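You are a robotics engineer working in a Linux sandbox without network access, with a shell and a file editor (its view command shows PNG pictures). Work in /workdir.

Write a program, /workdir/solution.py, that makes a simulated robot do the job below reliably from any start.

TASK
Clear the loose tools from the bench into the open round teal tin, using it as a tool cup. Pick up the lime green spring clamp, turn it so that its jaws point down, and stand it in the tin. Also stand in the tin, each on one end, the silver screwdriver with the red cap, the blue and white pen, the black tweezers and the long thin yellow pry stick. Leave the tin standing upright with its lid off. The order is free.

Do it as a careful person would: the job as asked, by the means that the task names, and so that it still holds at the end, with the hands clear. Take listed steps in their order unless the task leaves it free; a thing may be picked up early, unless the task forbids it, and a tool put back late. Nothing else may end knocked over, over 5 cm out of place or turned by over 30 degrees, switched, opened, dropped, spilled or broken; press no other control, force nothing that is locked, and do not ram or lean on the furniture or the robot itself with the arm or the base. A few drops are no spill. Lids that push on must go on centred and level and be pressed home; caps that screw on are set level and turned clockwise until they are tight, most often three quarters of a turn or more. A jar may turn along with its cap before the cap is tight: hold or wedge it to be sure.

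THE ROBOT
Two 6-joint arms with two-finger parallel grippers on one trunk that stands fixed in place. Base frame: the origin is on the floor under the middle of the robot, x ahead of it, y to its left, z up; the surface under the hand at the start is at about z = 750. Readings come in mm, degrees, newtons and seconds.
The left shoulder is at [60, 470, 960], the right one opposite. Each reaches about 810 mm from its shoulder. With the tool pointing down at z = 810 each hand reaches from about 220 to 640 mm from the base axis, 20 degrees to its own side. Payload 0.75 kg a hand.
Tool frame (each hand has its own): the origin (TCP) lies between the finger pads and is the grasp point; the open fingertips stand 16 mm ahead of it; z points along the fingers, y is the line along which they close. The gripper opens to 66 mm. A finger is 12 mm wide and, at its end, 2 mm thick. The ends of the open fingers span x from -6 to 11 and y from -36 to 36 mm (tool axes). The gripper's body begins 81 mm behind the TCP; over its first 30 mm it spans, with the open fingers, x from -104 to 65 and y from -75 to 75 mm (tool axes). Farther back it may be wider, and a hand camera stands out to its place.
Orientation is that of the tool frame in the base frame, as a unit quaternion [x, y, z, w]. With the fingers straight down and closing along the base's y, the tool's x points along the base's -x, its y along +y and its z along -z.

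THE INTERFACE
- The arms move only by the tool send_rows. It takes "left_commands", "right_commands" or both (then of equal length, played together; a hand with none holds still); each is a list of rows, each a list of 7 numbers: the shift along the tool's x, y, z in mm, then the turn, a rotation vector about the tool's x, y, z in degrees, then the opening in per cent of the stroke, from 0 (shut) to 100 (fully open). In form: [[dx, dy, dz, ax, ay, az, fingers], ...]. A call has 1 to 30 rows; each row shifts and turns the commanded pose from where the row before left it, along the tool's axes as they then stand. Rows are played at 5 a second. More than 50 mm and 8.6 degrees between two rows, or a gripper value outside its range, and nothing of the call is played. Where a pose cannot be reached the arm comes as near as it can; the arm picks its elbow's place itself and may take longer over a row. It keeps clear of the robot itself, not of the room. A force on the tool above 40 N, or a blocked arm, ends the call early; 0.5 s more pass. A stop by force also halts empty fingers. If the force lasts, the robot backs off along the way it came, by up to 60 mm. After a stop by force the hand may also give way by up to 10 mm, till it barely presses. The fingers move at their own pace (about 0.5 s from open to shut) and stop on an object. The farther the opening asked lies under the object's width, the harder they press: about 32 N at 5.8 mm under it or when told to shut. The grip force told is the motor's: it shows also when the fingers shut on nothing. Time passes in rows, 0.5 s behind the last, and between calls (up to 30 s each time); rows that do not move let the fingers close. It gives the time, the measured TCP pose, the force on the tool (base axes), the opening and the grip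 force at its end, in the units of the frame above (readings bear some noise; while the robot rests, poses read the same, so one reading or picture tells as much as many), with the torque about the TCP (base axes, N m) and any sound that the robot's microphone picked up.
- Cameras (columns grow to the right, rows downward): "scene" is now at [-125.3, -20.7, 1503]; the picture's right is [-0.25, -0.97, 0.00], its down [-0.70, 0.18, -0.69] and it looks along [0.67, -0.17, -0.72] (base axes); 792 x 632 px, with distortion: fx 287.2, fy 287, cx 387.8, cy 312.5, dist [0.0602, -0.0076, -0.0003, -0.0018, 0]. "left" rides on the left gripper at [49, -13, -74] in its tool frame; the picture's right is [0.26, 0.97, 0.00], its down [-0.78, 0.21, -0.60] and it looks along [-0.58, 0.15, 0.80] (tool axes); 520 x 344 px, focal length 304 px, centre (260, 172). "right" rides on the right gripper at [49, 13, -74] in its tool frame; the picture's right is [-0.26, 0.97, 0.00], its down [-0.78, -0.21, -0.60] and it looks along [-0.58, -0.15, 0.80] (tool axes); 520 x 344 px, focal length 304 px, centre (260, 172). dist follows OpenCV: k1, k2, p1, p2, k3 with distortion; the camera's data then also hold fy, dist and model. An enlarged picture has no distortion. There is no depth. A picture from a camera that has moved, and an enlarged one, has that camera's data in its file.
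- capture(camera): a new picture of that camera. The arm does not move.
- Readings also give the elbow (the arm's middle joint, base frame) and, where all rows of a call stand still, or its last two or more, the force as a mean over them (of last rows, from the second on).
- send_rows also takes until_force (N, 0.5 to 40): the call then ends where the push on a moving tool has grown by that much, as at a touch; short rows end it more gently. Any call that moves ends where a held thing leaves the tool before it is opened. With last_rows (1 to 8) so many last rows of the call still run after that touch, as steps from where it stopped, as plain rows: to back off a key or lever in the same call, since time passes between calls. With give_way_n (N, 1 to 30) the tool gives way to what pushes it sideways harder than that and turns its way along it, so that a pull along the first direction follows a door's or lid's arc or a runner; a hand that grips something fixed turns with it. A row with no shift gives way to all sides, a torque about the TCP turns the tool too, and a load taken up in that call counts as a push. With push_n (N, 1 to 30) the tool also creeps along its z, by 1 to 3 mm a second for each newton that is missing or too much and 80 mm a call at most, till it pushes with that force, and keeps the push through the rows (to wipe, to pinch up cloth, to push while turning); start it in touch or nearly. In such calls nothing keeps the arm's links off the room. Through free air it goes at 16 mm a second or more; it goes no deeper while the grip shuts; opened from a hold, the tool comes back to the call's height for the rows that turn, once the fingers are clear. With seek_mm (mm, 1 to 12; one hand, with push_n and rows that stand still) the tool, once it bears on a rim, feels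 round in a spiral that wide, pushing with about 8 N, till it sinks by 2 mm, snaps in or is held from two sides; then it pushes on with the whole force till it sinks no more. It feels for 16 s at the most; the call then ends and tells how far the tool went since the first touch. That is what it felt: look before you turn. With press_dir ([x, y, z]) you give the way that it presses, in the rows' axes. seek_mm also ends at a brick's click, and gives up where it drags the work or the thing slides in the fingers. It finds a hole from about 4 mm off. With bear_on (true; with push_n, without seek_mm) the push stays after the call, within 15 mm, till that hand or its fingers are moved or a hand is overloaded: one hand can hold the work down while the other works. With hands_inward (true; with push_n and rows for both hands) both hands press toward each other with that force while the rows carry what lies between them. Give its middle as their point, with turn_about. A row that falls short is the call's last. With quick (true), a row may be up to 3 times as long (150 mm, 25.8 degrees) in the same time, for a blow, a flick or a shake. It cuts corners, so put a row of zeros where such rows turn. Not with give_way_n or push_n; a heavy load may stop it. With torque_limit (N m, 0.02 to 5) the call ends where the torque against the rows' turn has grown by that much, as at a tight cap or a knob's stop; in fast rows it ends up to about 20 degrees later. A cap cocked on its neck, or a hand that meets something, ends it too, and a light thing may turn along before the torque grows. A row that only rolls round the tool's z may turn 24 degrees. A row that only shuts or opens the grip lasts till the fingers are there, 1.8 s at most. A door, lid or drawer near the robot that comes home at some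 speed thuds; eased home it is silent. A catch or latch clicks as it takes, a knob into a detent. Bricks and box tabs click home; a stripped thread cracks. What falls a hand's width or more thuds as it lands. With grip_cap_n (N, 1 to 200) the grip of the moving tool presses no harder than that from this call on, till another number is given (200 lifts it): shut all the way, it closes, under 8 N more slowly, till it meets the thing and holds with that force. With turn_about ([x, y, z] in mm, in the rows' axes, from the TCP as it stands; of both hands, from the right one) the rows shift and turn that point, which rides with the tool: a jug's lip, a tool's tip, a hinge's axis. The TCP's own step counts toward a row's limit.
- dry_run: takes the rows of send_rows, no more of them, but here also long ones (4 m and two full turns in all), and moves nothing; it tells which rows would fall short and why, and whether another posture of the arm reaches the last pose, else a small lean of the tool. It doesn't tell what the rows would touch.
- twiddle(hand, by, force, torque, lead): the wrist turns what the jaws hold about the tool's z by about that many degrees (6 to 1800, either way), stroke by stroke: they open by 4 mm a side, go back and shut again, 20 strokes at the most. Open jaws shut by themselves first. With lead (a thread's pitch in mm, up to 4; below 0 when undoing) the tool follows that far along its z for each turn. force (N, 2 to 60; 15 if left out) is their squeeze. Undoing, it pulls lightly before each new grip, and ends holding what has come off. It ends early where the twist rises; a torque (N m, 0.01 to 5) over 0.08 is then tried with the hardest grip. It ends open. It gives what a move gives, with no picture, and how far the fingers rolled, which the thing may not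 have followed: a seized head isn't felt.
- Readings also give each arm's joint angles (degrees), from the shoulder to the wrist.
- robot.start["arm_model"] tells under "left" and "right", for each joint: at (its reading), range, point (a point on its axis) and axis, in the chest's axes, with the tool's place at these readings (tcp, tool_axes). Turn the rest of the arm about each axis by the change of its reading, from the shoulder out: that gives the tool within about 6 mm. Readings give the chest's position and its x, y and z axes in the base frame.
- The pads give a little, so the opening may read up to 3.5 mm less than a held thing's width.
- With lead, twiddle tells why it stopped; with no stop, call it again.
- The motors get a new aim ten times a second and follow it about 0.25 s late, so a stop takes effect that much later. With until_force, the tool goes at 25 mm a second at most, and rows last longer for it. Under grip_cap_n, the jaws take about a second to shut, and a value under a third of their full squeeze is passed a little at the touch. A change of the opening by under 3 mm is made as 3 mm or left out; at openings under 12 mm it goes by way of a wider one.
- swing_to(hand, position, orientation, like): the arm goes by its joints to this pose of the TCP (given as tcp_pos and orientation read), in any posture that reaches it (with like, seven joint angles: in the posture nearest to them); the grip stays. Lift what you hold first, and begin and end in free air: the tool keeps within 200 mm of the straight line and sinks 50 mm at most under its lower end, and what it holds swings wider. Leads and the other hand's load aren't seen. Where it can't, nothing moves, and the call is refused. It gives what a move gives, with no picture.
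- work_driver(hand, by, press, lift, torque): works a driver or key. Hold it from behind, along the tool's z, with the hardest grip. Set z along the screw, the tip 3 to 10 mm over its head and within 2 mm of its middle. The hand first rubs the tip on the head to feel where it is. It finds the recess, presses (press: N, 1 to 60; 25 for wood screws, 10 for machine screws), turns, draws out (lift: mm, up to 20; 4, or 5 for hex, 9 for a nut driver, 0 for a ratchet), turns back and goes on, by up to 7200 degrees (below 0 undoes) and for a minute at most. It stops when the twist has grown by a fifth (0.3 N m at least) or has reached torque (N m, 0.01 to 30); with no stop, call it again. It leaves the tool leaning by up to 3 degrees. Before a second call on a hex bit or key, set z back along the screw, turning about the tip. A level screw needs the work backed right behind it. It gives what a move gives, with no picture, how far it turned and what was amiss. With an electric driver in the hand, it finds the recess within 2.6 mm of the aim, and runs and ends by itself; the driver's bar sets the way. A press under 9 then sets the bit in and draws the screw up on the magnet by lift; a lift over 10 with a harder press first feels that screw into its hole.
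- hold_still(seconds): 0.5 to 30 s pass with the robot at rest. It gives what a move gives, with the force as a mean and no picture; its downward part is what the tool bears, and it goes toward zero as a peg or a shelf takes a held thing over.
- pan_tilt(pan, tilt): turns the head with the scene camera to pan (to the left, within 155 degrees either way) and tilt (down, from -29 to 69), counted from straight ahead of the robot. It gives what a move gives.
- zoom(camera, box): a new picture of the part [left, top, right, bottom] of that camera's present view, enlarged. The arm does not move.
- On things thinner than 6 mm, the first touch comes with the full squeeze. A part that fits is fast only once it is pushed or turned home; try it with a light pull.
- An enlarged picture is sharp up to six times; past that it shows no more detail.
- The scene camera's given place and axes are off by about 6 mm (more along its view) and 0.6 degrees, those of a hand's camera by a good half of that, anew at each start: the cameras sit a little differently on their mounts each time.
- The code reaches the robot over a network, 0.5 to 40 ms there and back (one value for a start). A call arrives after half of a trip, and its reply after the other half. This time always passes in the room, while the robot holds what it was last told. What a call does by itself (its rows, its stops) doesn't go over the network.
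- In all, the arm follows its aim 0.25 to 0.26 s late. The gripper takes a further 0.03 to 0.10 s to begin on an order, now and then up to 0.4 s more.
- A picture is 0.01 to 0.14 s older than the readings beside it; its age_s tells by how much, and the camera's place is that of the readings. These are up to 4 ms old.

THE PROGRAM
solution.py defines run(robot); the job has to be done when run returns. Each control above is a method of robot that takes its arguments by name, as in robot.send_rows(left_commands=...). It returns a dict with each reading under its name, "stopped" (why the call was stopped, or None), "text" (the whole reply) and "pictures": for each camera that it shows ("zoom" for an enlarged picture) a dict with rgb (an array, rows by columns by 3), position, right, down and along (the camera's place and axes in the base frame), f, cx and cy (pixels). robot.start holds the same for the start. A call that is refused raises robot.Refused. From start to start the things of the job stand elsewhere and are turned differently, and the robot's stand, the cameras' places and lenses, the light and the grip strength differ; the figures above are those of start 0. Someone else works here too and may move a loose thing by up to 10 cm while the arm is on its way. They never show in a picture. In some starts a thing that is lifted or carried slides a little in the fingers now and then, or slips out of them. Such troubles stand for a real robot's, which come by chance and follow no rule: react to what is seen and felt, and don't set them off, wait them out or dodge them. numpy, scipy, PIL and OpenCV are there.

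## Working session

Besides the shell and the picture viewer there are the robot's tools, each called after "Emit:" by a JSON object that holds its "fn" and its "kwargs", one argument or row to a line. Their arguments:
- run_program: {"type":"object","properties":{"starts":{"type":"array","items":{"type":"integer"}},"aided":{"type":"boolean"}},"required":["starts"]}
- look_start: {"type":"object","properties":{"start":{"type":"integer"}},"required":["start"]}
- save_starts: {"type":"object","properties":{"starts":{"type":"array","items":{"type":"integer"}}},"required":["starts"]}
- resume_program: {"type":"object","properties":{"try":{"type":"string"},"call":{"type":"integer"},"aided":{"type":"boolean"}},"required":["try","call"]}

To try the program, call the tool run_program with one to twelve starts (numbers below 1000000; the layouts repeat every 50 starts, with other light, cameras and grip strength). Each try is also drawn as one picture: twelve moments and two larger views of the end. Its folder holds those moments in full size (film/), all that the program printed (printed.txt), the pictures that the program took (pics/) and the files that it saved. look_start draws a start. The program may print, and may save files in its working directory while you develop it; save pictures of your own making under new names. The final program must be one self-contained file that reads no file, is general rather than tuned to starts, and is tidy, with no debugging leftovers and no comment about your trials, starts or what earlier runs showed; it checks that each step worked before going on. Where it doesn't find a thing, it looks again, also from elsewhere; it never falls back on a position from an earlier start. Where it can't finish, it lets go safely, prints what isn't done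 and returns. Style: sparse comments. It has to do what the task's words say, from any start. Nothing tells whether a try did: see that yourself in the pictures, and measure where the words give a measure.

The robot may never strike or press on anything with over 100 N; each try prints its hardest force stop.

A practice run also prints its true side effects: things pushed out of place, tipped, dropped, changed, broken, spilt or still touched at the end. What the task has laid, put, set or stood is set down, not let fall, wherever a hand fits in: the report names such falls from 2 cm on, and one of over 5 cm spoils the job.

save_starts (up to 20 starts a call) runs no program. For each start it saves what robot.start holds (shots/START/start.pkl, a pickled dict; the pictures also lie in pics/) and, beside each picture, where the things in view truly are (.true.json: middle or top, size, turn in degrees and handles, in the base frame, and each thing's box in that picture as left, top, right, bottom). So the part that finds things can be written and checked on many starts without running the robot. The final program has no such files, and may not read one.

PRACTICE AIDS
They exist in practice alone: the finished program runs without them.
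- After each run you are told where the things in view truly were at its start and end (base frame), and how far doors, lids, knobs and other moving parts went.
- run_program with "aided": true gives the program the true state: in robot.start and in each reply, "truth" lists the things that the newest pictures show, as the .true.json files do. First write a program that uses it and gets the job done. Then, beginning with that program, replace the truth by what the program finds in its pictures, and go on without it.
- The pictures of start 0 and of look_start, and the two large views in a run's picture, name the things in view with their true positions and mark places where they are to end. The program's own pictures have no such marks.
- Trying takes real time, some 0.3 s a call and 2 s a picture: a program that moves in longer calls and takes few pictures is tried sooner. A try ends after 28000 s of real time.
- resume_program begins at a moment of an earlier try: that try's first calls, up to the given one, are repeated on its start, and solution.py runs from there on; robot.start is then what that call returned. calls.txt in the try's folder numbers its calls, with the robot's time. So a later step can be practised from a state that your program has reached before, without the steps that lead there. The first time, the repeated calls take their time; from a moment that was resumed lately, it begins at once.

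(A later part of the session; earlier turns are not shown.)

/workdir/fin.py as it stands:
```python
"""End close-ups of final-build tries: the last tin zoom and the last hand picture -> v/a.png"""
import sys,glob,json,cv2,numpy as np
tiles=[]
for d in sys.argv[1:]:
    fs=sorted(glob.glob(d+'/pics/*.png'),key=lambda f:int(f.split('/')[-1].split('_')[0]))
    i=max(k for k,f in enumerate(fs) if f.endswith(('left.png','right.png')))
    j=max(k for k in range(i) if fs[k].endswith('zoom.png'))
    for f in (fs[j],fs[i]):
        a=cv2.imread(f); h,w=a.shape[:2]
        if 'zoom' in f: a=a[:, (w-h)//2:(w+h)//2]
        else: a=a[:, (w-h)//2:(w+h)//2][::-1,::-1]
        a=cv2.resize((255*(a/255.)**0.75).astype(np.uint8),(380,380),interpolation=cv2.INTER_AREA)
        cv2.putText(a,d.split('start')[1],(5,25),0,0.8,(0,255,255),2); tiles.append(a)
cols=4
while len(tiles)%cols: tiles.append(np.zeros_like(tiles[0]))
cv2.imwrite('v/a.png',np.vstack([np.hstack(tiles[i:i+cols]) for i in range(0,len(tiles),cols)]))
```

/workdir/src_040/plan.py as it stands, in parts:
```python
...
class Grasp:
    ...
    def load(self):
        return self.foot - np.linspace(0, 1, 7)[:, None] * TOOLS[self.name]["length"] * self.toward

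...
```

Emit:
{"fn": "run_program", "kwargs": {
  "starts": [7346,52196,91847,30440,648232,415,277704,830511,5923,160038]
}}

```text
start 7346: the program ran to its end; ended at 641 s after 492 calls; force stops 0; side effects: none; picture: runs/042_start7346/film.png
truly, at the start (base frame, mm): lime spring clamp middle [552.0, 21.0, 755.0], turned 88.0 degrees; teal tin top [636.0, 205.0, 754.0], turned 46.0 degrees; red capped screwdriver middle [489.0, 103.0, 755.0], turned 117.0 degrees; blue pen middle [507.0, -114.0, 755.0], turned 163.0 degrees; black tweezers middle [495.0, 373.0, 754.0], turned 7.0 degrees; yellow pry stick middle [447.0, 248.0, 752.0], turned -15.0 degrees; black tweezers leg middle [495.0, 369.0, 754.0], turned to -0.0 degrees (shut 0.0, open 4.0); teal tin lid middle [600.0, 380.0, 755.0], turned -90.0 degrees; teal tin middle [636.0, 205.0, 781.0], turned 46.0 degrees; shielded earpiece speaker middle [697.0, 380.0, 754.0], turned -88.0 degrees; heating plate switch middle [713.0, 310.0, 782.0], turned to -9.0 degrees (shut -9.0, open 9.0); clear mixed flex bag middle [723.0, 382.0, 754.0]; slim earpiece speaker middle [725.0, 381.0, 753.0], turned -91.0 degrees; blue test board middle [673.0, 544.0, 757.0], turned -45.0 degrees; squeezed glue tube middle [548.0, 644.0, 757.0], turned -90.0 degrees; charging port middle [746.0, 382.0, 754.0], turned 91.0 degrees
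truly, at the end (base frame, mm): lime spring clamp middle [651.0, 202.0, 792.0], turned -82.0 degrees; teal tin top [636.0, 205.0, 754.0], turned 47.0 degrees; red capped screwdriver middle [653.0, 209.0, 804.0], turned -32.0 degrees; blue pen middle [616.0, 215.0, 815.0], turned 110.0 degrees; black tweezers middle [641.0, 221.0, 801.0], turned 31.0 degrees; yellow pry stick middle [625.0, 218.0, 804.0], turned -76.0 degrees; squeezed glue tube middle [548.0, 644.0, 757.0], turned -90.0 degrees; teal tin lid middle [600.0, 380.0, 755.0], turned -90.0 degrees; blue test board middle [673.0, 544.0, 757.0], turned -45.0 degrees
truly, parts that move: black tweezers leg turns from 0 (shut) to 4 (open) degrees: -0 at the start, -0 to 3.9 on the way, -0 at the end; heating plate switch turns from -9 (shut) to 9 (open) degrees: -9 at the start, -9 to -9 on the way, -9 at the end; red capped screwdriver swivel turns from 0 (shut) to 360 (open) degrees: -0 at the start, -38 to 0.9 on the way, -37.5 at the end; clamp arm turns from 0 (shut) to 28 (open) degrees: -0 at the start, -0 to 28 on the way, -0 at the end; test button slides from 0 (shut) to 2 (open) mm: -0 at the start, -0 to -0 on the way, -0 at the end; heat dial turns from 0 (shut) to 180 (open) degrees: 0 at the start, 0 to 0 on the way, 0 at the end; curing button slides from 0 (shut) to 2 (open) mm: -0 at the start, -0 to -0 on the way, -0 at the end; cleaner start button slides from 0 (shut) to 2 (open) mm: -0 at the start, -0 to -0 on the way, -0 at the end

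start 52196: the program ran to its end; ended at 570 s after 473 calls; force stops 0; side effects: none; picture: runs/042_start52196/film.png
truly, at the start (base frame, mm): lime spring clamp middle [552.0, 21.0, 755.0], turned 88.0 degrees; teal tin top [636.0, 205.0, 754.0], turned 46.0 degrees; red capped screwdriver middle [489.0, 103.0, 755.0], turned 117.0 degrees; blue pen middle [507.0, -114.0, 755.0], turned 163.0 degrees; black tweezers middle [495.0, 373.0, 754.0], turned 7.0 degrees; yellow pry stick middle [447.0, 248.0, 752.0], turned -15.0 degrees; black tweezers leg middle [495.0, 369.0, 754.0], turned to -0.0 degrees (shut 0.0, open 4.0); clamp arm middle [568.0, 21.0, 755.0], turned to -0.0 degrees (shut 0.0, open 28.0); red capped screwdriver swivel middle [460.0, 161.0, 755.0], turned to -0.0 degrees (shut 0.0, open 360.0); teal tin lid middle [600.0, 380.0, 755.0], turned -90.0 degrees; teal tin middle [636.0, 205.0, 781.0], turned 46.0 degrees; glue brush middle [670.0, -62.0, 754.0], turned -90.0 degrees; heating plate switch middle [713.0, 310.0, 782.0], turned to -9.0 degrees (shut -9.0, open 9.0); shielded earpiece speaker middle [697.0, 380.0, 754.0], turned -88.0 degrees; test button middle [695.0, 25.0, 773.0], slid to -0.0 (shut 0.0, open 2.0); logic board middle [685.0, -160.0, 751.0], turned -86.0 degrees
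truly, at the end (base frame, mm): lime spring clamp middle [652.0, 200.0, 793.0], turned -76.0 degrees; teal tin top [636.0, 205.0, 754.0], turned 46.0 degrees; red capped screwdriver middle [645.0, 214.0, 802.0], turned 21.0 degrees; blue pen middle [646.0, 224.0, 815.0], turned 16.0 degrees; black tweezers middle [649.0, 207.0, 799.0], turned 19.0 degrees; yellow pry stick middle [643.0, 203.0, 810.0], turned -153.0 degrees; squeezed glue tube middle [548.0, 644.0, 757.0], turned -90.0 degrees; teal tin lid middle [600.0, 380.0, 755.0], turned -90.0 degrees; blue test board middle [673.0, 544.0, 757.0], turned -45.0 degrees
truly, parts that move: black tweezers leg turns from 0 (shut) to 4 (open) degrees: -0 at the start, -0 to 3.9 on the way, -0 at the end; clamp arm turns from 0 (shut) to 28 (open) degrees: -0 at the start, -0 to 28 on the way, -0 at the end; red capped screwdriver swivel turns from 0 (shut) to 360 (open) degrees: -0 at the start, -0 to 33 on the way, 33 at the end; heating plate switch turns from -9 (shut) to 9 (open) degrees: -9 at the start, -9 to -9 on the way, -9 at the end; test button slides from 0 (shut) to 2 (open) mm: -0 at the start, -0 to -0 on the way, -0 at the end; heat dial turns from 0 (shut) to 180 (open) degrees: 0 at the start, 0 to 0 on the way, 0 at the end; curing button slides from 0 (shut) to 2 (open) mm: -0 at the start, -0 to -0 on the way, -0 at the end; cleaner start button slides from 0 (shut) to 2 (open) mm: -0 at the start, -0 to -0 on the way, -0 at the end

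start 91847: the program ran to its end; ended at 777 s after 597 calls; force stops 0; side effects: none; picture: runs/042_start91847/film.png
truly, at the start (base frame, mm): lime spring clamp middle [613.0, -112.0, 755.0], turned -92.0 degrees; teal tin top [604.0, 163.0, 754.0], turned -41.0 degrees; red capped screwdriver middle [471.0, 18.0, 755.0], turned 14.0 degrees; blue pen middle [500.0, -110.0, 755.0], turned 27.0 degrees; black tweezers middle [644.0, 276.0, 754.0], turned -38.0 degrees; yellow pry stick middle [420.0, 258.0, 752.0], turned 82.0 degrees; teal tin middle [604.0, 163.0, 781.0], turned -41.0 degrees; yellow microfibre cloth middle [748.0, -562.0, 751.0], its own corners [[666.0, -483.0, 751.0], [669.0, -640.0, 751.0], [826.0, -640.0, 751.0], [823.0, -482.0, 751.0]], 100% lying open; teal tin lid middle [600.0, 380.0, 755.0], turned -90.0 degrees; black tweezers leg middle [640.0, 272.0, 754.0], turned to -0.0 degrees (shut 0.0, open 4.0); heat dial middle [703.0, 164.0, 779.0], turned to 0.0 degrees (shut 0.0, open 180.0)
truly, at the end (base frame, mm): lime spring clamp middle [614.0, 156.0, 793.0], turned -176.0 degrees; teal tin top [606.0, 162.0, 754.0], turned -42.0 degrees; red capped screwdriver middle [610.0, 179.0, 804.0], turned 33.0 degrees; blue pen middle [623.0, 147.0, 813.0], turned -174.0 degrees; black tweezers middle [619.0, 163.0, 801.0], turned 171.0 degrees; yellow pry stick middle [614.0, 173.0, 804.0], turned 32.0 degrees; squeezed glue tube middle [548.0, 644.0, 757.0], turned -90.0 degrees; teal tin lid middle [600.0, 380.0, 755.0], turned -90.0 degrees; blue test board middle [673.0, 544.0, 757.0], turned -45.0 degrees
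truly, parts that move: black tweezers leg turns from 0 (shut) to 4 (open) degrees: -0 at the start, -0 to 3 on the way, -0 at the end; heat dial turns from 0 (shut) to 180 (open) degrees: 0 at the start, 0 to 0 on the way, 0 at the end; clamp arm turns from 0 (shut) to 28 (open) degrees: -0 at the start, -0 to 28 on the way, -0 at the end; cleaner start button slides from 0 (shut) to 2 (open) mm: -0 at the start, -0 to -0 on the way, -0 at the end; cleaner lid turns from 0 (shut) to 105 (open) degrees: -0 at the start, -0 to -0 on the way, -0 at the end; test button slides from 0 (shut) to 2 (open) mm: -0 at the start, -0 to -0 on the way, -0 at the end; red capped screwdriver swivel turns from 0 (shut) to 360 (open) degrees: -0 at the start, -0 to 90.5 on the way, 68.6 at the end; curing button slides from 0 (shut) to 2 (open) mm: -0 at the start, -0 to -0 on the way, -0 at the end

start 30440: the program ran to its end; ended at 657 s after 539 calls; force stops 0; side effects: none; picture: runs/042_start30440/film.png
truly, at the start (base frame, mm): lime spring clamp middle [453.0, -124.0, 755.0], turned 13.0 degrees; teal tin top [593.0, -106.0, 754.0], turned 46.0 degrees; red capped screwdriver middle [457.0, -9.0, 755.0], turned 50.0 degrees; blue pen middle [579.0, -246.0, 755.0], turned 93.0 degrees; black tweezers middle [632.0, 150.0, 754.0], turned -14.0 degrees; yellow pry stick middle [464.0, 241.0, 752.0], turned 106.0 degrees; clamp arm middle [457.0, -139.0, 755.0], turned to -0.0 degrees (shut 0.0, open 28.0); red capped screwdriver swivel middle [499.0, 41.0, 755.0], turned to -0.0 degrees (shut 0.0, open 360.0); teal tin middle [593.0, -106.0, 781.0], turned 46.0 degrees; black tweezers leg middle [630.0, 146.0, 754.0], turned to -0.0 degrees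 (shut 0.0, open 4.0); teal tin lid middle [600.0, 280.0, 755.0], turned -90.0 degrees; glue brush middle [670.0, -162.0, 754.0], turned -90.0 degrees
truly, at the end (base frame, mm): lime spring clamp middle [591.0, -92.0, 792.0], turned 61.0 degrees; teal tin top [593.0, -106.0, 754.0], turned 46.0 degrees; red capped screwdriver middle [606.0, -113.0, 803.0], turned 6.0 degrees; blue pen middle [609.0, -121.0, 816.0], turned -171.0 degrees; black tweezers middle [572.0, -95.0, 810.0], turned 133.0 degrees; yellow pry stick middle [607.0, -107.0, 802.0], turned 5.0 degrees; small glue cap middle [475.0, 579.0, 751.0], turned -90.0 degrees; squeezed glue tube middle [548.0, 544.0, 757.0], turned -90.0 degrees; white film scrap middle [571.0, 690.0, 763.0], turned -60.0 degrees; large foam tray middle [571.0, 699.0, 761.0], turned -95.0 degrees; white tablet frame middle [561.0, 703.0, 753.0], turned -96.0 degrees; pink pick middle [642.0, 570.0, 761.0], turned -28.0 degrees; right white box middle [642.0, 582.0, 778.0], turned -93.0 degrees; white film scrap middle [596.0, 689.0, 763.0], turned -62.0 degrees; teal tin lid middle [600.0, 280.0, 755.0], turned -90.0 degrees; purple pick case middle [662.0, 558.0, 758.0], turned -93.0 degrees
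truly, parts that move: clamp arm turns from 0 (shut) to 28 (open) degrees: -0 at the start, -0 to 28 on the way, -0 at the end; red capped screwdriver swivel turns from 0 (shut) to 360 (open) degrees: -0 at the start, -23.7 to 2 on the way, -23.7 at the end; black tweezers leg turns from 0 (shut) to 4 (open) degrees: -0 at the start, -0 to 3.9 on the way, -0 at the end; test button slides from 0 (shut) to 2 (open) mm: -0 at the start, -0 to -0 on the way, -0 at the end; heat dial turns from 0 (shut) to 180 (open) degrees: 0 at the start, 0 to 0 on the way, 0 at the end; cleaner lid turns from 0 (shut) to 105 (open) degrees: -0 at the start, -0 to -0 on the way, -0 at the end; heating plate switch turns from -9 (shut) to 9 (open) degrees: -9 at the start, -9 to -9 on the way, -9 at the end; cleaner start button slides from 0 (shut) to 2 (open) mm: -0 at the start, -0 to -0 on the way, -0 at the end

start 648232: the program ran to its end; ended at 605 s after 508 calls; force stops 0; side effects: none; picture: runs/042_start648232/film.png
truly, at the start (base frame, mm): lime spring clamp middle [575.0, -192.0, 755.0], turned 109.0 degrees; teal tin top [590.0, 105.0, 754.0], turned 146.0 degrees; red capped screwdriver middle [450.0, -52.0, 755.0], turned 2.0 degrees; blue pen middle [402.0, -121.0, 755.0], turned 36.0 degrees; black tweezers middle [515.0, 113.0, 754.0], turned -88.0 degrees; yellow pry stick middle [414.0, 287.0, 752.0], turned -177.0 degrees; black tweezers leg middle [511.0, 113.0, 754.0], turned to -0.0 degrees (shut 0.0, open 4.0); teal tin middle [590.0, 105.0, 781.0], turned 146.0 degrees; teal tin lid middle [550.0, 280.0, 755.0], turned -90.0 degrees; heating plate switch middle [663.0, 210.0, 782.0], turned to -9.0 degrees (shut -9.0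, open 9.0); heat dial middle [653.0, 64.0, 779.0], turned to 0.0 degrees (shut 0.0, open 180.0); shielded earpiece speaker middle [647.0, 280.0, 754.0], turned -88.0 degrees; clamp arm middle [590.0, -186.0, 755.0], turned to -0.0 degrees (shut 0.0, open 28.0); clear mixed flex bag middle [673.0, 282.0, 754.0]; slim earpiece speaker middle [675.0, 281.0, 753.0], turned -91.0 degrees; glue brush middle [620.0, -162.0, 754.0], turned -90.0 degrees
truly, at the end (base frame, mm): lime spring clamp middle [603.0, 94.0, 792.0], turned -66.0 degrees; teal tin top [591.0, 103.0, 754.0], turned 145.0 degrees; red capped screwdriver middle [604.0, 111.0, 803.0], turned -3.0 degrees; blue pen middle [602.0, 123.0, 816.0], turned -170.0 degrees; black tweezers middle [601.0, 101.0, 798.0], turned 180.0 degrees; yellow pry stick middle [601.0, 102.0, 807.0], turned 179.0 degrees; small glue cap middle [425.0, 579.0, 751.0], turned -90.0 degrees; squeezed glue tube middle [498.0, 544.0, 757.0], turned -90.0 degrees; pink pick middle [592.0, 570.0, 761.0], turned -28.0 degrees; right white box middle [592.0, 581.0, 778.0], turned -93.0 degrees; large foam tray middle [521.0, 698.0, 761.0], turned -95.0 degrees; white tablet frame middle [511.0, 703.0, 753.0], turned -96.0 degrees; removed phone display middle [624.0, 619.0, 807.0], turned -128.0 degrees; purple pick case middle [612.0, 558.0, 758.0], turned -93.0 degrees; teal tin lid middle [550.0, 280.0, 755.0], turned -90.0 degrees; blue test board middle [623.0, 444.0, 757.0], turned -45.0 degrees
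truly, parts that move: black tweezers leg turns from 0 (shut) to 4 (open) degrees: -0 at the start, -0 to 3.9 on the way, -0 at the end; heating plate switch turns from -9 (shut) to 9 (open) degrees: -9 at the start, -9 to -9 on the way, -9 at the end; heat dial turns from 0 (shut) to 180 (open) degrees: 0 at the start, 0 to 0 on the way, 0 at the end; clamp arm turns from 0 (shut) to 28 (open) degrees: -0 at the start, -0 to 28 on the way, -0 at the end; curing button slides from 0 (shut) to 2 (open) mm: -0 at the start, -0 to -0 on the way, -0 at the end; test button slides from 0 (shut) to 2 (open) mm: -0 at the start, -0 to -0 on the way, -0 at the end; red capped screwdriver swivel turns from 0 (shut) to 360 (open) degrees: -0 at the start, -0.9 to 10.6 on the way, 10.6 at the end; cleaner lid turns from 0 (shut) to 105 (open) degrees: -0 at the start, -0 to -0 on the way, -0 at the end

start 415: the program ran to its end; ended at 441 s after 359 calls; force stops 1, the hardest at 40 N; side effects: none; picture: runs/042_start415/film.png
truly, at the start (base frame, mm): lime spring clamp middle [599.0, -165.0, 755.0], turned -85.0 degrees; teal tin top [529.0, 52.0, 754.0], turned 136.0 degrees; red capped screwdriver middle [428.0, 35.0, 755.0], turned 118.0 degrees; blue pen middle [431.0, -106.0, 755.0], turned -81.0 degrees; black tweezers middle [600.0, 170.0, 754.0], turned -50.0 degrees; yellow pry stick middle [439.0, 365.0, 752.0], turned 91.0 degrees; teal tin lid middle [600.0, 330.0, 755.0], turned -90.0 degrees; black tweezers leg middle [596.0, 168.0, 754.0], turned to -0.0 degrees (shut 0.0, open 4.0); heating plate switch middle [713.0, 260.0, 782.0], turned to -9.0 degrees (shut -9.0, open 9.0); shielded earpiece speaker middle [697.0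, 330.0, 754.0], turned -88.0 degrees; teal tin middle [529.0, 52.0, 781.0], turned 136.0 degrees; clear mixed flex bag middle [723.0, 332.0, 754.0]; slim earpiece speaker middle [725.0, 331.0, 753.0], turned -91.0 degrees; blue test board middle [673.0, 494.0, 757.0], turned -45.0 degrees; charging port middle [746.0, 332.0, 754.0], turned 91.0 degrees; squeezed glue tube middle [548.0, 594.0, 757.0], turned -90.0 degrees
truly, at the end (base frame, mm): lime spring clamp middle [525.0, 64.0, 792.0], turned 84.0 degrees; teal tin top [529.0, 51.0, 754.0], turned 136.0 degrees; red capped screwdriver middle [539.0, 37.0, 804.0], turned -4.0 degrees; blue pen middle [512.0, 40.0, 811.0], turned 73.0 degrees; black tweezers middle [539.0, 49.0, 798.0], turned -178.0 degrees; yellow pry stick middle [545.0, 45.0, 804.0], turned 5.0 degrees; squeezed glue tube middle [548.0, 594.0, 757.0], turned -90.0 degrees; teal tin lid middle [600.0, 330.0, 755.0], turned -90.0 degrees; pink pick middle [642.0, 620.0, 761.0], turned -28.0 degrees; right white box middle [642.0, 631.0, 778.0], turned -93.0 degrees; large foam tray middle [571.0, 748.0, 761.0], turned -95.0 degrees; white tablet frame middle [561.0, 753.0, 753.0], turned -96.0 degrees
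truly, parts that move: black tweezers leg turns from 0 (shut) to 4 (open) degrees: -0 at the start, -0 to 3.9 on the way, -0 at the end; heating plate switch turns from -9 (shut) to 9 (open) degrees: -9 at the start, -9 to -9 on the way, -9 at the end; curing button slides from 0 (shut) to 2 (open) mm: -0 at the start, -0 to -0 on the way, -0 at the end; clamp arm turns from 0 (shut) to 28 (open) degrees: -0 at the start, -0 to 28 on the way, -0 at the end; cleaner start button slides from 0 (shut) to 2 (open) mm: -0 at the start, -0 to -0 on the way, -0 at the end; cleaner lid turns from 0 (shut) to 105 (open) degrees: -0 at the start, -0 to -0 on the way, -0 at the end; red capped screwdriver swivel turns from 0 (shut) to 360 (open) degrees: -1.1 at the start, -30.7 to -1.1 on the way, -30.2 at the end; heat dial turns from 0 (shut) to 180 (open) degrees: 0 at the start, 0 to 0 on the way, 0 at the end

start 277704: the program ran to its end; ended at 524 s after 441 calls; force stops 0; side effects: stick yellow leans, it doesn't stand upright; picture: runs/042_start277704/film.png
truly, at the start (base frame, mm): lime spring clamp middle [523.0, -205.0, 755.0], turned -126.0 degrees; teal tin top [555.0, 61.0, 754.0], turned -148.0 degrees; red capped screwdriver middle [404.0, 115.0, 755.0], turned -9.0 degrees; blue pen middle [425.0, -247.0, 755.0], turned 43.0 degrees; black tweezers middle [591.0, 216.0, 754.0], turned 159.0 degrees; yellow pry stick middle [391.0, 343.0, 752.0], turned 45.0 degrees; red capped screwdriver swivel middle [469.0, 105.0, 755.0], turned to -0.0 degrees (shut 0.0, open 360.0); teal tin lid middle [550.0, 330.0, 755.0], turned -90.0 degrees; black tweezers leg middle [593.0, 220.0, 754.0], turned to -0.0 degrees (shut 0.0,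 open 4.0); teal tin middle [555.0, 61.0, 781.0], turned -148.0 degrees; heating plate switch middle [663.0, 260.0, 782.0], turned to -9.0 degrees (shut -9.0, open 9.0); clamp arm middle [510.0, -196.0, 755.0], turned to -0.0 degrees (shut 0.0, open 28.0); heat dial middle [653.0, 114.0, 779.0], turned to 0.0 degrees (shut 0.0, open 180.0); shielded earpiece speaker middle [647.0, 330.0, 754.0], turned -88.0 degrees; clear mixed flex bag middle [673.0, 332.0, 754.0]; slim earpiece speaker middle [675.0, 331.0, 753.0], turned -91.0 degrees
truly, at the end (base frame, mm): lime spring clamp middle [566.0, 43.0, 792.0], turned -83.0 degrees; teal tin top [558.0, 58.0, 754.0], turned -149.0 degrees; red capped screwdriver middle [570.0, 64.0, 802.0], turned -3.0 degrees; blue pen middle [574.0, 74.0, 817.0], turned -5.0 degrees; black tweezers middle [568.0, 52.0, 799.0], turned -5.0 degrees; yellow pry stick middle [572.0, 58.0, 802.0], turned -2.0 degrees; squeezed glue tube middle [498.0, 594.0, 757.0], turned -90.0 degrees; teal tin lid middle [550.0, 330.0, 755.0], turned -90.0 degrees; pink pick middle [592.0, 620.0, 761.0], turned -28.0 degrees; right white box middle [592.0, 632.0, 778.0], turned -93.0 degrees; blue test board middle [623.0, 494.0, 757.0], turned -44.0 degrees; white film scrap middle [521.0, 740.0, 763.0], turned -60.0 degrees; curing button middle [670.0, -490.0, 813.0], slid to -0.0 (shut 0.0, open 2.0); large foam tray middle [521.0, 749.0, 761.0], turned -95.0 degrees; removed phone display middle [624.0, 669.0, 807.0], turned -128.0 degrees; white tablet frame middle [511.0, 753.0, 753.0], turned -96.0 degrees
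truly, parts that move: red capped screwdriver swivel turns from 0 (shut) to 360 (open) degrees: -0 at the start, -1.1 to 23.9 on the way, 23.9 at the end; black tweezers leg turns from 0 (shut) to 4 (open) degrees: -0 at the start, -0 to 3.9 on the way, -0 at the end; heating plate switch turns from -9 (shut) to 9 (open) degrees: -9 at the start, -9 to -9 on the way, -9 at the end; clamp arm turns from 0 (shut) to 28 (open) degrees: -0 at the start, -0 to 28 on the way, -0 at the end; heat dial turns from 0 (shut) to 180 (open) degrees: 0 at the start, 0 to 0 on the way, 0 at the end; test button slides from 0 (shut) to 2 (open) mm: -0 at the start, -0 to -0 on the way, -0 at the end; curing button slides from 0 (shut) to 2 (open) mm: -0 at the start, -0 to -0 on the way, -0 at the end; cleaner start button slides from 0 (shut) to 2 (open) mm: -0 at the start, -0 to -0 on the way, -0 at the end

start 830511: the program ran to its end; ended at 536 s after 437 calls; force stops 0; side effects: none; picture: runs/042_start830511/film.png
truly, at the start (base frame, mm): lime spring clamp middle [468.0, -80.0, 755.0], turned -109.0 degrees; teal tin top [532.0, 126.0, 754.0], turned -163.0 degrees; red capped screwdriver middle [392.0, 159.0, 755.0], turned -51.0 degrees; blue pen middle [396.0, -62.0, 755.0], turned -117.0 degrees; black tweezers middle [525.0, 305.0, 754.0], turned -163.0 degrees; yellow pry stick middle [446.0, 404.0, 752.0], turned 106.0 degrees; red capped screwdriver swivel middle [433.0, 109.0, 755.0], turned to -0.0 degrees (shut 0.0, open 360.0); clamp arm middle [453.0, -75.0, 755.0], turned to -0.0 degrees (shut 0.0, open 28.0); black tweezers leg middle [524.0, 309.0, 754.0], turned to -0.0 degrees (shut 0.0, open 4.0); teal tin lid middle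 [550.0, 380.0, 755.0], turned -90.0 degrees; teal tin middle [532.0, 126.0, 781.0], turned -163.0 degrees; heating plate switch middle [663.0, 310.0, 782.0], turned to -9.0 degrees (shut -9.0, open 9.0); shielded earpiece speaker middle [647.0, 380.0, 754.0], turned -88.0 degrees; glue brush middle [620.0, -62.0, 754.0], turned -90.0 degrees; heat dial middle [653.0, 164.0, 779.0], turned to 0.0 degrees (shut 0.0, open 180.0); test button middle [645.0, 25.0, 773.0], slid to -0.0 (shut 0.0, open 2.0)
truly, at the end (base frame, mm): lime spring clamp middle [543.0, 117.0, 792.0], turned -69.0 degrees; teal tin top [532.0, 125.0, 754.0], turned -162.0 degrees; red capped screwdriver middle [545.0, 138.0, 806.0], turned -8.0 degrees; blue pen middle [515.0, 137.0, 813.0], turned -78.0 degrees; black tweezers middle [543.0, 126.0, 798.0], turned -1.0 degrees; yellow pry stick middle [547.0, 132.0, 802.0], turned -2.0 degrees; squeezed glue tube middle [498.0, 644.0, 757.0], turned -90.0 degrees; teal tin lid middle [550.0, 380.0, 755.0], turned -90.0 degrees; blue test board middle [623.0, 544.0, 757.0], turned -45.0 degrees; pink pick middle [592.0, 670.0, 761.0], turned -28.0 degrees; curing button middle [670.0, -440.0, 813.0], slid to -0.0 (shut 0.0, open 2.0); right white box middle [592.0, 681.0, 778.0], turned -93.0 degrees; shielded earpiece speaker middle [647.0, 380.0, 754.0], turned -88.0 degrees; removed phone display middle [624.0, 719.0, 807.0], turned -128.0 degrees
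truly, parts that move: red capped screwdriver swivel turns from 0 (shut) to 360 (open) degrees: -0 at the start, -0.1 to 13.8 on the way, 13.8 at the end; clamp arm turns from 0 (shut) to 28 (open) degrees: -0 at the start, -0 to 28 on the way, -0 at the end; black tweezers leg turns from 0 (shut) to 4 (open) degrees: -0 at the start, -0 to 3.9 on the way, -0 at the end; heating plate switch turns from -9 (shut) to 9 (open) degrees: -9 at the start, -9 to -9 on the way, -9 at the end; heat dial turns from 0 (shut) to 180 (open) degrees: 0 at the start, 0 to 0 on the way, 0 at the end; test button slides from 0 (shut) to 2 (open) mm: -0 at the start, -0 to -0 on the way, -0 at the end; curing button slides from 0 (shut) to 2 (open) mm: -0 at the start, -0 to -0 on the way, -0 at the end

start 5923: the program ran to its end; ended at 525 s after 439 calls; force stops 0; side effects: none; picture: runs/042_start5923/film.png
truly, at the start (base frame, mm): lime spring clamp middle [489.0, -62.0, 755.0], turned 35.0 degrees; teal tin top [570.0, -36.0, 754.0], turned -92.0 degrees; red capped screwdriver middle [455.0, 83.0, 755.0], turned 156.0 degrees; blue pen middle [437.0, -283.0, 755.0], turned 149.0 degrees; black tweezers middle [579.0, 150.0, 754.0], turned -61.0 degrees; yellow pry stick middle [464.0, 263.0, 752.0], turned 84.0 degrees; red capped screwdriver swivel middle [396.0, 109.0, 755.0], turned to -0.0 degrees (shut 0.0, open 360.0); clamp arm middle [499.0, -75.0, 755.0], turned to -0.0 degrees (shut 0.0, open 28.0); teal tin middle [570.0, -36.0, 781.0], turned -92.0 degrees; teal tin lid middle [550.0, 280.0, 755.0], turned -90.0 degrees; black tweezers leg middle [575.0, 148.0, 754.0], turned to -0.0 degrees (shut 0.0, open 4.0); glue brush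 middle [620.0, -162.0, 754.0], turned -90.0 degrees; test button middle [645.0, -75.0, 773.0], slid to -0.0 (shut 0.0, open 2.0); heating plate switch middle [663.0, 210.0, 782.0], turned to -9.0 degrees (shut -9.0, open 9.0); heat dial middle [653.0, 64.0, 779.0], turned to 0.0 degrees (shut 0.0, open 180.0); logic board middle [635.0, -260.0, 751.0], turned -86.0 degrees
truly, at the end (base frame, mm): lime spring clamp middle [567.0, -21.0, 792.0], turned 83.0 degrees; teal tin top [568.0, -36.0, 754.0], turned -92.0 degrees; red capped screwdriver middle [551.0, -28.0, 805.0], turned 104.0 degrees; blue pen middle [588.0, -36.0, 822.0], turned 62.0 degrees; black tweezers middle [567.0, -48.0, 799.0], turned 120.0 degrees; yellow pry stick middle [573.0, -23.0, 803.0], turned 85.0 degrees; small glue cap middle [425.0, 579.0, 751.0], turned -90.0 degrees; squeezed glue tube middle [498.0, 544.0, 757.0], turned -90.0 degrees; pink pick middle [592.0, 570.0, 761.0], turned -28.0 degrees; right white box middle [592.0, 581.0, 778.0], turned -93.0 degrees; large foam tray middle [521.0, 698.0, 761.0], turned -95.0 degrees; white tablet frame middle [511.0, 703.0, 753.0], turned -96.0 degrees; removed phone display middle [624.0, 619.0, 807.0], turned -128.0 degrees; purple pick case middle [612.0, 558.0, 758.0], turned -93.0 degrees; teal tin lid middle [550.0, 280.0, 755.0], turned -90.0 degrees; blue test board middle [623.0, 444.0, 757.0], turned -45.0 degrees
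truly, parts that move: red capped screwdriver swivel turns from 0 (shut) to 360 (open) degrees: -0 at the start, -38.2 to -0 on the way, -2.6 at the end; clamp arm turns from 0 (shut) to 28 (open) degrees: -0 at the start, -0 to 28 on the way, -0 at the end; black tweezers leg turns from 0 (shut) to 4 (open) degrees: -0 at the start, -0 to 3.9 on the way, -0 at the end; test button slides from 0 (shut) to 2 (open) mm: -0 at the start, -0 to -0 on the way, -0 at the end; heating plate switch turns from -9 (shut) to 9 (open) degrees: -9 at the start, -9 to -9 on the way, -9 at the end; heat dial turns from 0 (shut) to 180 (open) degrees: 0 at the start, 0 to 0 on the way, 0 at the end; curing button slides from 0 (shut) to 2 (open) mm: -0 at the start, -0 to -0 on the way, -0 at the end; cleaner lid turns from 0 (shut) to 105 (open) degrees: -0 at the start, -0 to -0 on the way, -0 at the end

start 160038: the program ran to its end; ended at 429 s after 368 calls; force stops 0; side effects: none; picture: runs/042_start160038/film.png
truly, at the start (base frame, mm): lime spring clamp middle [552.0, -114.0, 755.0], turned 180.0 degrees; teal tin top [496.0, 29.0, 754.0], turned 16.0 degrees; red capped screwdriver middle [435.0, 188.0, 755.0], turned -98.0 degrees; blue pen middle [445.0, -194.0, 755.0], turned 53.0 degrees; black tweezers middle [562.0, 216.0, 754.0], turned 29.0 degrees; yellow pry stick middle [478.0, 283.0, 752.0], turned 103.0 degrees; red capped screwdriver swivel middle [426.0, 123.0, 755.0], turned to -0.0 degrees (shut 0.0, open 360.0); teal tin middle [496.0, 29.0, 781.0], turned 16.0 degrees; black tweezers leg middle [564.0, 212.0, 754.0], turned to -0.0 degrees (shut 0.0, open 4.0); clamp arm middle [552.0, -98.0, 755.0], turned to -0.0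 degrees (shut 0.0, open 28.0); heat dial middle [653.0, 164.0, 779.0], turned to 0.0 degrees (shut 0.0, open 180.0); teal tin lid middle [550.0, 380.0, 755.0], turned -90.0 degrees; glue brush middle [620.0, -62.0, 754.0], turned -90.0 degrees; test button middle [645.0, 25.0, 773.0], slid to -0.0 (shut 0.0, open 2.0); heating plate switch middle [663.0, 310.0, 782.0], turned to -9.0 degrees (shut -9.0, open 9.0); logic board middle [635.0, -160.0, 751.0], turned -86.0 degrees
truly, at the end (base frame, mm): lime spring clamp middle [490.0, 38.0, 792.0], turned 87.0 degrees; teal tin top [495.0, 27.0, 754.0], turned 19.0 degrees; red capped screwdriver middle [486.0, 13.0, 803.0], turned -79.0 degrees; blue pen middle [514.0, 14.0, 818.0], turned 20.0 degrees; black tweezers middle [505.0, 23.0, 798.0], turned -174.0 degrees; yellow pry stick middle [511.0, 19.0, 803.0], turned 8.0 degrees; squeezed glue tube middle [498.0, 644.0, 757.0], turned -90.0 degrees; teal tin lid middle [550.0, 380.0, 755.0], turned -90.0 degrees; blue test board middle [623.0, 544.0, 757.0], turned -44.0 degrees; pink pick middle [592.0, 670.0, 761.0], turned -28.0 degrees; curing button middle [670.0, -440.0, 813.0], slid to -0.0 (shut 0.0, open 2.0); right white box middle [592.0, 682.0, 778.0], turned -93.0 degrees; shielded earpiece speaker middle [647.0, 380.0, 754.0], turned -88.0 degrees; removed phone display middle [624.0, 719.0, 807.0], turned -128.0 degrees; glue pot lid middle [638.0, -303.0, 766.0], turned -90.0 degrees
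truly, parts that move: red capped screwdriver swivel turns from 0 (shut) to 360 (open) degrees: -0 at the start, -0.8 to -0 on the way, -0.8 at the end; black tweezers leg turns from 0 (shut) to 4 (open) degrees: -0 at the start, -0 to 3.9 on the way, -0 at the end; clamp arm turns from 0 (shut) to 28 (open) degrees: -0 at the start, -0 to 28 on the way, -0 at the end; heat dial turns from 0 (shut) to 180 (open) degrees: 0 at the start, 0 to 0 on the way, 0 at the end; test button slides from 0 (shut) to 2 (open) mm: -0 at the start, -0 to -0 on the way, -0 at the end; heating plate switch turns from -9 (shut) to 9 (open) degrees: -9 at the start, -9 to -9 on the way, -9 at the end; curing button slides from 0 (shut) to 2 (open) mm: -0 at the start, -0 to -0 on the way, -0 at the end; cleaner start button slides from 0 (shut) to 2 (open) mm: -0 at the start, -0 to -0 on the way, -0 at the end
```

```bash
cd /workdir && for d in runs/042_*; do echo "$d: $(cat $d/printed.txt)"; done; python fin.py runs/042_start277704 runs/042_start830511; python - <<'EOF'
import glob,pickle,numpy as np
best=None; rows={}
for f in sorted(glob.glob('/workdir/runs/0[23]*/meta.pkl')):
    try: M=pickle.load(open(f,'rb'))
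    except Exception as e: continue
    T={}
    for m in M:
        for t in m['truth']: T[t['name']]=t
    if 'yellow pry stick' in T: best=T
for n in ('yellow pry stick','black tweezers','red capped screwdriver','blue pen','lime spring clamp','teal tin'): print(best.get(n))
EOF
grep -h "PICK\|  way\|DOWN\|    in " runs/038_start151/log.txt | cut -c1-90
```

```text
runs/042_start160038: 
runs/042_start277704: 
runs/042_start30440: 
runs/042_start415: 
runs/042_start52196: 
runs/042_start5923: 
runs/042_start648232: 
runs/042_start7346: 
runs/042_start830511: 
runs/042_start91847: 
{'name': 'yellow pry stick', 'centre': [497.0, 129.0, 803.0], 'size': [124.0, 5.0, 5.0], 'yaw': 15.0, 'tilt': 52, 'foot_top_z': [753.0, 854.0]}
{'name': 'black tweezers', 'centre': [499.0, 110.0, 803.0], 'size': [112.0, 6.0, 8.0], 'yaw': -173.0, 'tilt': 68, 'foot_top_z': [754.0, 852.0]}
{'name': 'red capped screwdriver', 'centre': [497.0, 122.0, 802.0], 'size': [120.0, 9.0, 9.0], 'yaw': 14.0, 'tilt': 66, 'foot_top_z': [751.0, 853.0]}
{'name': 'blue pen', 'centre': [505.0, 103.0, 815.0], 'size': [136.0, 10.0, 10.0], 'yaw': 12.0, 'tilt': 72, 'foot_top_z': [752.0, 879.0]}
{'name': 'lime spring clamp', 'centre': [476.0, 131.0, 791.0], 'size': [76.0, 17.0, 10.0], 'yaw': -165.0, 'tilt': 90, 'foot_top_z': [752.0, 829.0]}
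{'name': 'teal tin', 'top': [486.0, 116.0, 754.0], 'size': [40.0, 40.0], 'yaw': 30.0}
  6 PICK clamp right [1.0 70.0 17.0 0.0 0.0 1.5] aside 0 fix [0.0 0.0]
 35   way [0.3 3.0] lean 0@0 az 84
 38   way [0.3 3.0] lean 0@0 az 84
 65   DOWN [-0.7 2.6 8.5]
 71     in clamp 0.92 [0.6 -7.2 7.8] lean 21@90
 76 PICK tweezers left [1.0 92.0 19.0 0.0 0.0 0.2] aside 0 fix [-2.5 -2.6]
101     in clamp 1.00 [0.7 -2.7 6.0] lean 18@91
101   way [-2.5 -17.5] lean 5@15 az -70
104   way [-5.0 -17.5] lean 10@15 az -63
137   DOWN [-3.3 -19.6 1.8]
143     in clamp 0.93 [1.0 -1.2 4.9] lean 17@88
143     in tweezers 0.25 [-15.5 0.5 0.3] lean 33@-6
148 PICK stick left [1.0 107.0 33.0 0.0 0.0 0.6] aside 0 fix [-2.6 -3.7]
173     in clamp 0.95 [3.1 -0.1 6.3] lean 16@104
173     in tweezers 0.28 [-18.5 0.7 -0.1] lean 33@-6
173   way [-7.5 -17.5] lean 10@0 az -75
176   way [-7.5 -17.5] lean 10@0 az -74
210   DOWN [-4.8 -20.1 3.9]
216     in clamp 0.96 [3.6 0.2 5.5] lean 16@101
216     in tweezers 0.35 [-18.4 3.4 4.8] lean 31@-15
216     in stick 0.43 [-18.7 -12.1 3.7] lean 33@-1
221 PICK screwdriver left [1.0 121.0 12.0 0.0 0.0 0.5] aside 0 fix [-1.8 -4.4]
247     in clamp 0.93 [3.8 0.9 6.0] lean 14@106
247     in tweezers 0.34 [-17.4 3.4 4.3] lean 30@-16
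247     in stick 0.45 [-19.7 -12.3 2.8] lean 33@-1
247   way [-7.5 -17.5] lean 5@0 az -69
250   way [-7.5 -17.5] lean 5@0 az -69
282   DOWN [-6.0 -19.9 7.0]
288     in clamp 0.87 [-2.1 1.4 5.9] lean 14@72
288     in tweezers 0.48 [-20.8 2.4 2.8] lean 32@-4
288     in stick 0.17 [-18.0 -10.0 1.5] lean 32@6
288     in screwdriver 0.41 [-18.0 -11.2 5.2] lean 30@-6
293 PICK pen right [1.0 116.0 19.0 0.0 0.0 0.5] aside 0 fix [-2.3 -4.7]
323     in clamp 0.89 [-2.3 2.0 6.1] lean 13@71
323     in tweezers 0.32 [-15.5 2.0 2.6] lean 24@-5
323     in stick 0.16 [-17.8 -9.8 -0.0] lean 35@6
323     in screwdriver 0.39 [-20.4 -16.5 2.8] lean 32@-0
323   way [-20.0 0.0] lean 5@-60 az 85
326   way [-20.0 0.0] lean 5@-60 az 77
359   DOWN [-19.0 2.9 6.2]
365     in clamp 0.87 [-0.7 5.4 3.7] lean 11@57
365     in tweezers 0.32 [-14.2 4.7 7.0] lean 25@-11
365     in stick 0.06 [-18.0 -7.9 -0.0] lean 36@4
365     in screwdriver 0.20 [-19.8 -16.5 2.1] lean 32@-1
365     in pen 0.24 [-22.6 0.5 -0.0] lean 11@-68
```

View /workdir/v/a.png

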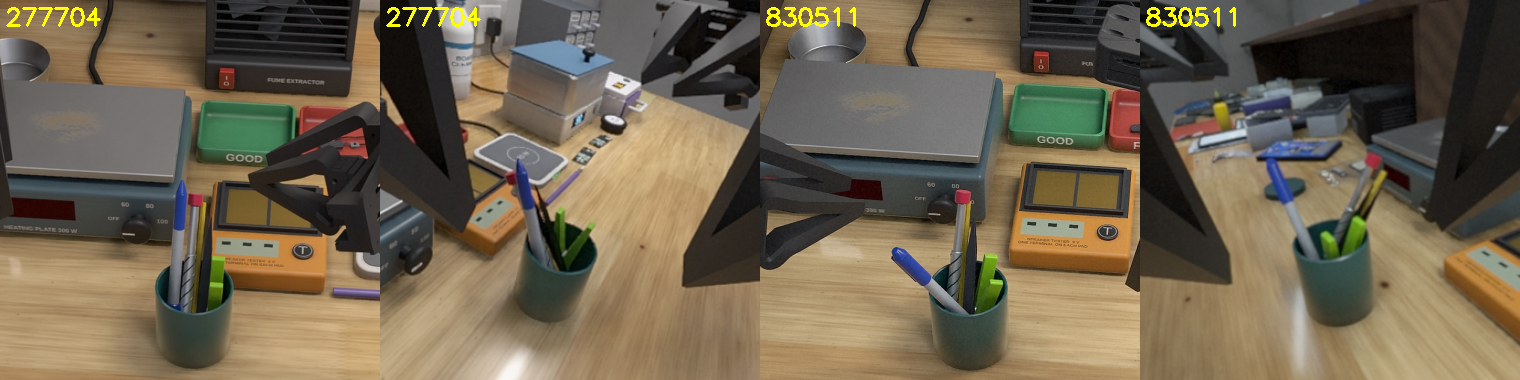

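```bash
cd /workdir && cat > t41.py <<'EOF'
import glob,pickle,sys,numpy as np
N=['yellow pry stick','black tweezers','red capped screwdriver','blue pen','lime spring clamp']
R={n:[] for n in N}
for f in sorted(glob.glob('/workdir/runs/0[23]*/meta.pkl')):
    try: M=pickle.load(open(f,'rb'))
    except Exception: continue
    T={}
    for m in M:
        for t in m['truth']:
            if 'foot_top_z' in t: T[t['name']]=t
    for n in N:
        if n in T and T[n]['centre'][2]>785: R[n].append((T[n].get('tilt',0),T[n]['centre'][2],T[n]['foot_top_z'][1]-T[n]['foot_top_z'][0]))
for n in N:
    r=np.array(R[n]); print(n,len(r))
    for t in np.unique(r[:,0])[:14]: s=r[r[:,0]==t]; print('   tilt %d x%d z %s span %s'%(t,len(s),np.unique(s[:,1]).astype(int),np.unique(s[:,2]).astype(int)))
EOF
python t41.py; grep -l "leans" -r runs --include=*.txt | head
```

```text
yellow pry stick 48
   tilt 52 x1 z [803] span [101]
   tilt 58 x1 z [808] span [108]
   tilt 59 x1 z [805] span [103]
   tilt 60 x1 z [806] span [106]
   tilt 61 x1 z [807] span [108]
   tilt 62 x2 z [807 810] span [108 112]
   tilt 63 x3 z [803 805] span [102 103 104]
   tilt 64 x1 z [807] span [108]
   tilt 65 x1 z [802] span [100]
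   tilt 68 x1 z [806] span [107]
   tilt 70 x2 z [806] span [106 107]
   tilt 72 x2 z [804 806] span [103 106]
   tilt 74 x1 z [802] span [99]
   tilt 75 x1 z [810] span [113]
black tweezers 50
   tilt 5 x1 z [811] span [17]
   tilt 51 x7 z [798] span [92]
   tilt 52 x6 z [798 799] span [93 94]
   tilt 53 x4 z [799 800] span [94 95]
   tilt 54 x3 z [799] span [94 95]
   tilt 55 x2 z [800 802] span [96]
   tilt 57 x1 z [802] span [97]
   tilt 60 x1 z [800] span [95]
   tilt 65 x1 z [804] span [100]
   tilt 68 x1 z [803] span [98]
   tilt 79 x3 z [800 802 804] span [94 95 96]
   tilt 81 x1 z [801] span [92]
   tilt 84 x1 z [799] span [94]
   tilt 85 x1 z [798] span [92]
red capped screwdriver 48
   tilt 33 x1 z [792] span [72]
   tilt 52 x1 z [802] span [100]
   tilt 53 x1 z [802] span [101]
   tilt 55 x1 z [803] span [103]
   tilt 57 x1 z [804] span [105]
   tilt 58 x2 z [802 803] span [103]
   tilt 59 x1 z [802] span [103]
   tilt 60 x2 z [802 803] span [101 104]
   tilt 61 x1 z [804] span [105]
   tilt 62 x1 z [802] span [102]
   tilt 63 x2 z [802] span [102]
   tilt 64 x1 z [802] span [102]
   tilt 66 x2 z [802 803] span [102 103]
   tilt 72 x1 z [802] span [102]
blue pen 46
   tilt 56 x1 z [811] span [119]
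   tilt 65 x1 z [814] span [126]
   tilt 66 x1 z [813] span [124]
   tilt 67 x1 z [811] span [122]
   tilt 68 x2 z [812] span [122 123]
   tilt 70 x1 z [814] span [126]
   tilt 71 x1 z [813] span [124]
   tilt 72 x3 z [815 816] span [125 127 130]
   tilt 73 x2 z [812 815] span [122 128]
   tilt 74 x2 z [812 817] span [123 131]
   tilt 75 x1 z [820] span [134]
   tilt 76 x1 z [816] span [130]
   tilt 79 x1 z [814] span [126]
   tilt 80 x2 z [812 813] span [122 124]
lime spring clamp 46
   tilt 70 x1 z [792] span [76]
   tilt 72 x3 z [791 792] span [75 76]
   tilt 73 x1 z [791] span [77]
   tilt 74 x3 z [791 792] span [76 77]
   tilt 75 x7 z [791 792] span [76 77]
   tilt 76 x2 z [792] span [76 77]
   tilt 77 x3 z [791 792 793] span [77 78]
   tilt 78 x5 z [792 793] span [76 77 78]
   tilt 79 x3 z [792 793] span [77]
   tilt 80 x3 z [792 793] span [77 78]
   tilt 81 x1 z [793] span [77]
   tilt 82 x2 z [792] span [77 78]
   tilt 83 x2 z [793] span [78]
   tilt 84 x1 z [792] span [77]
```

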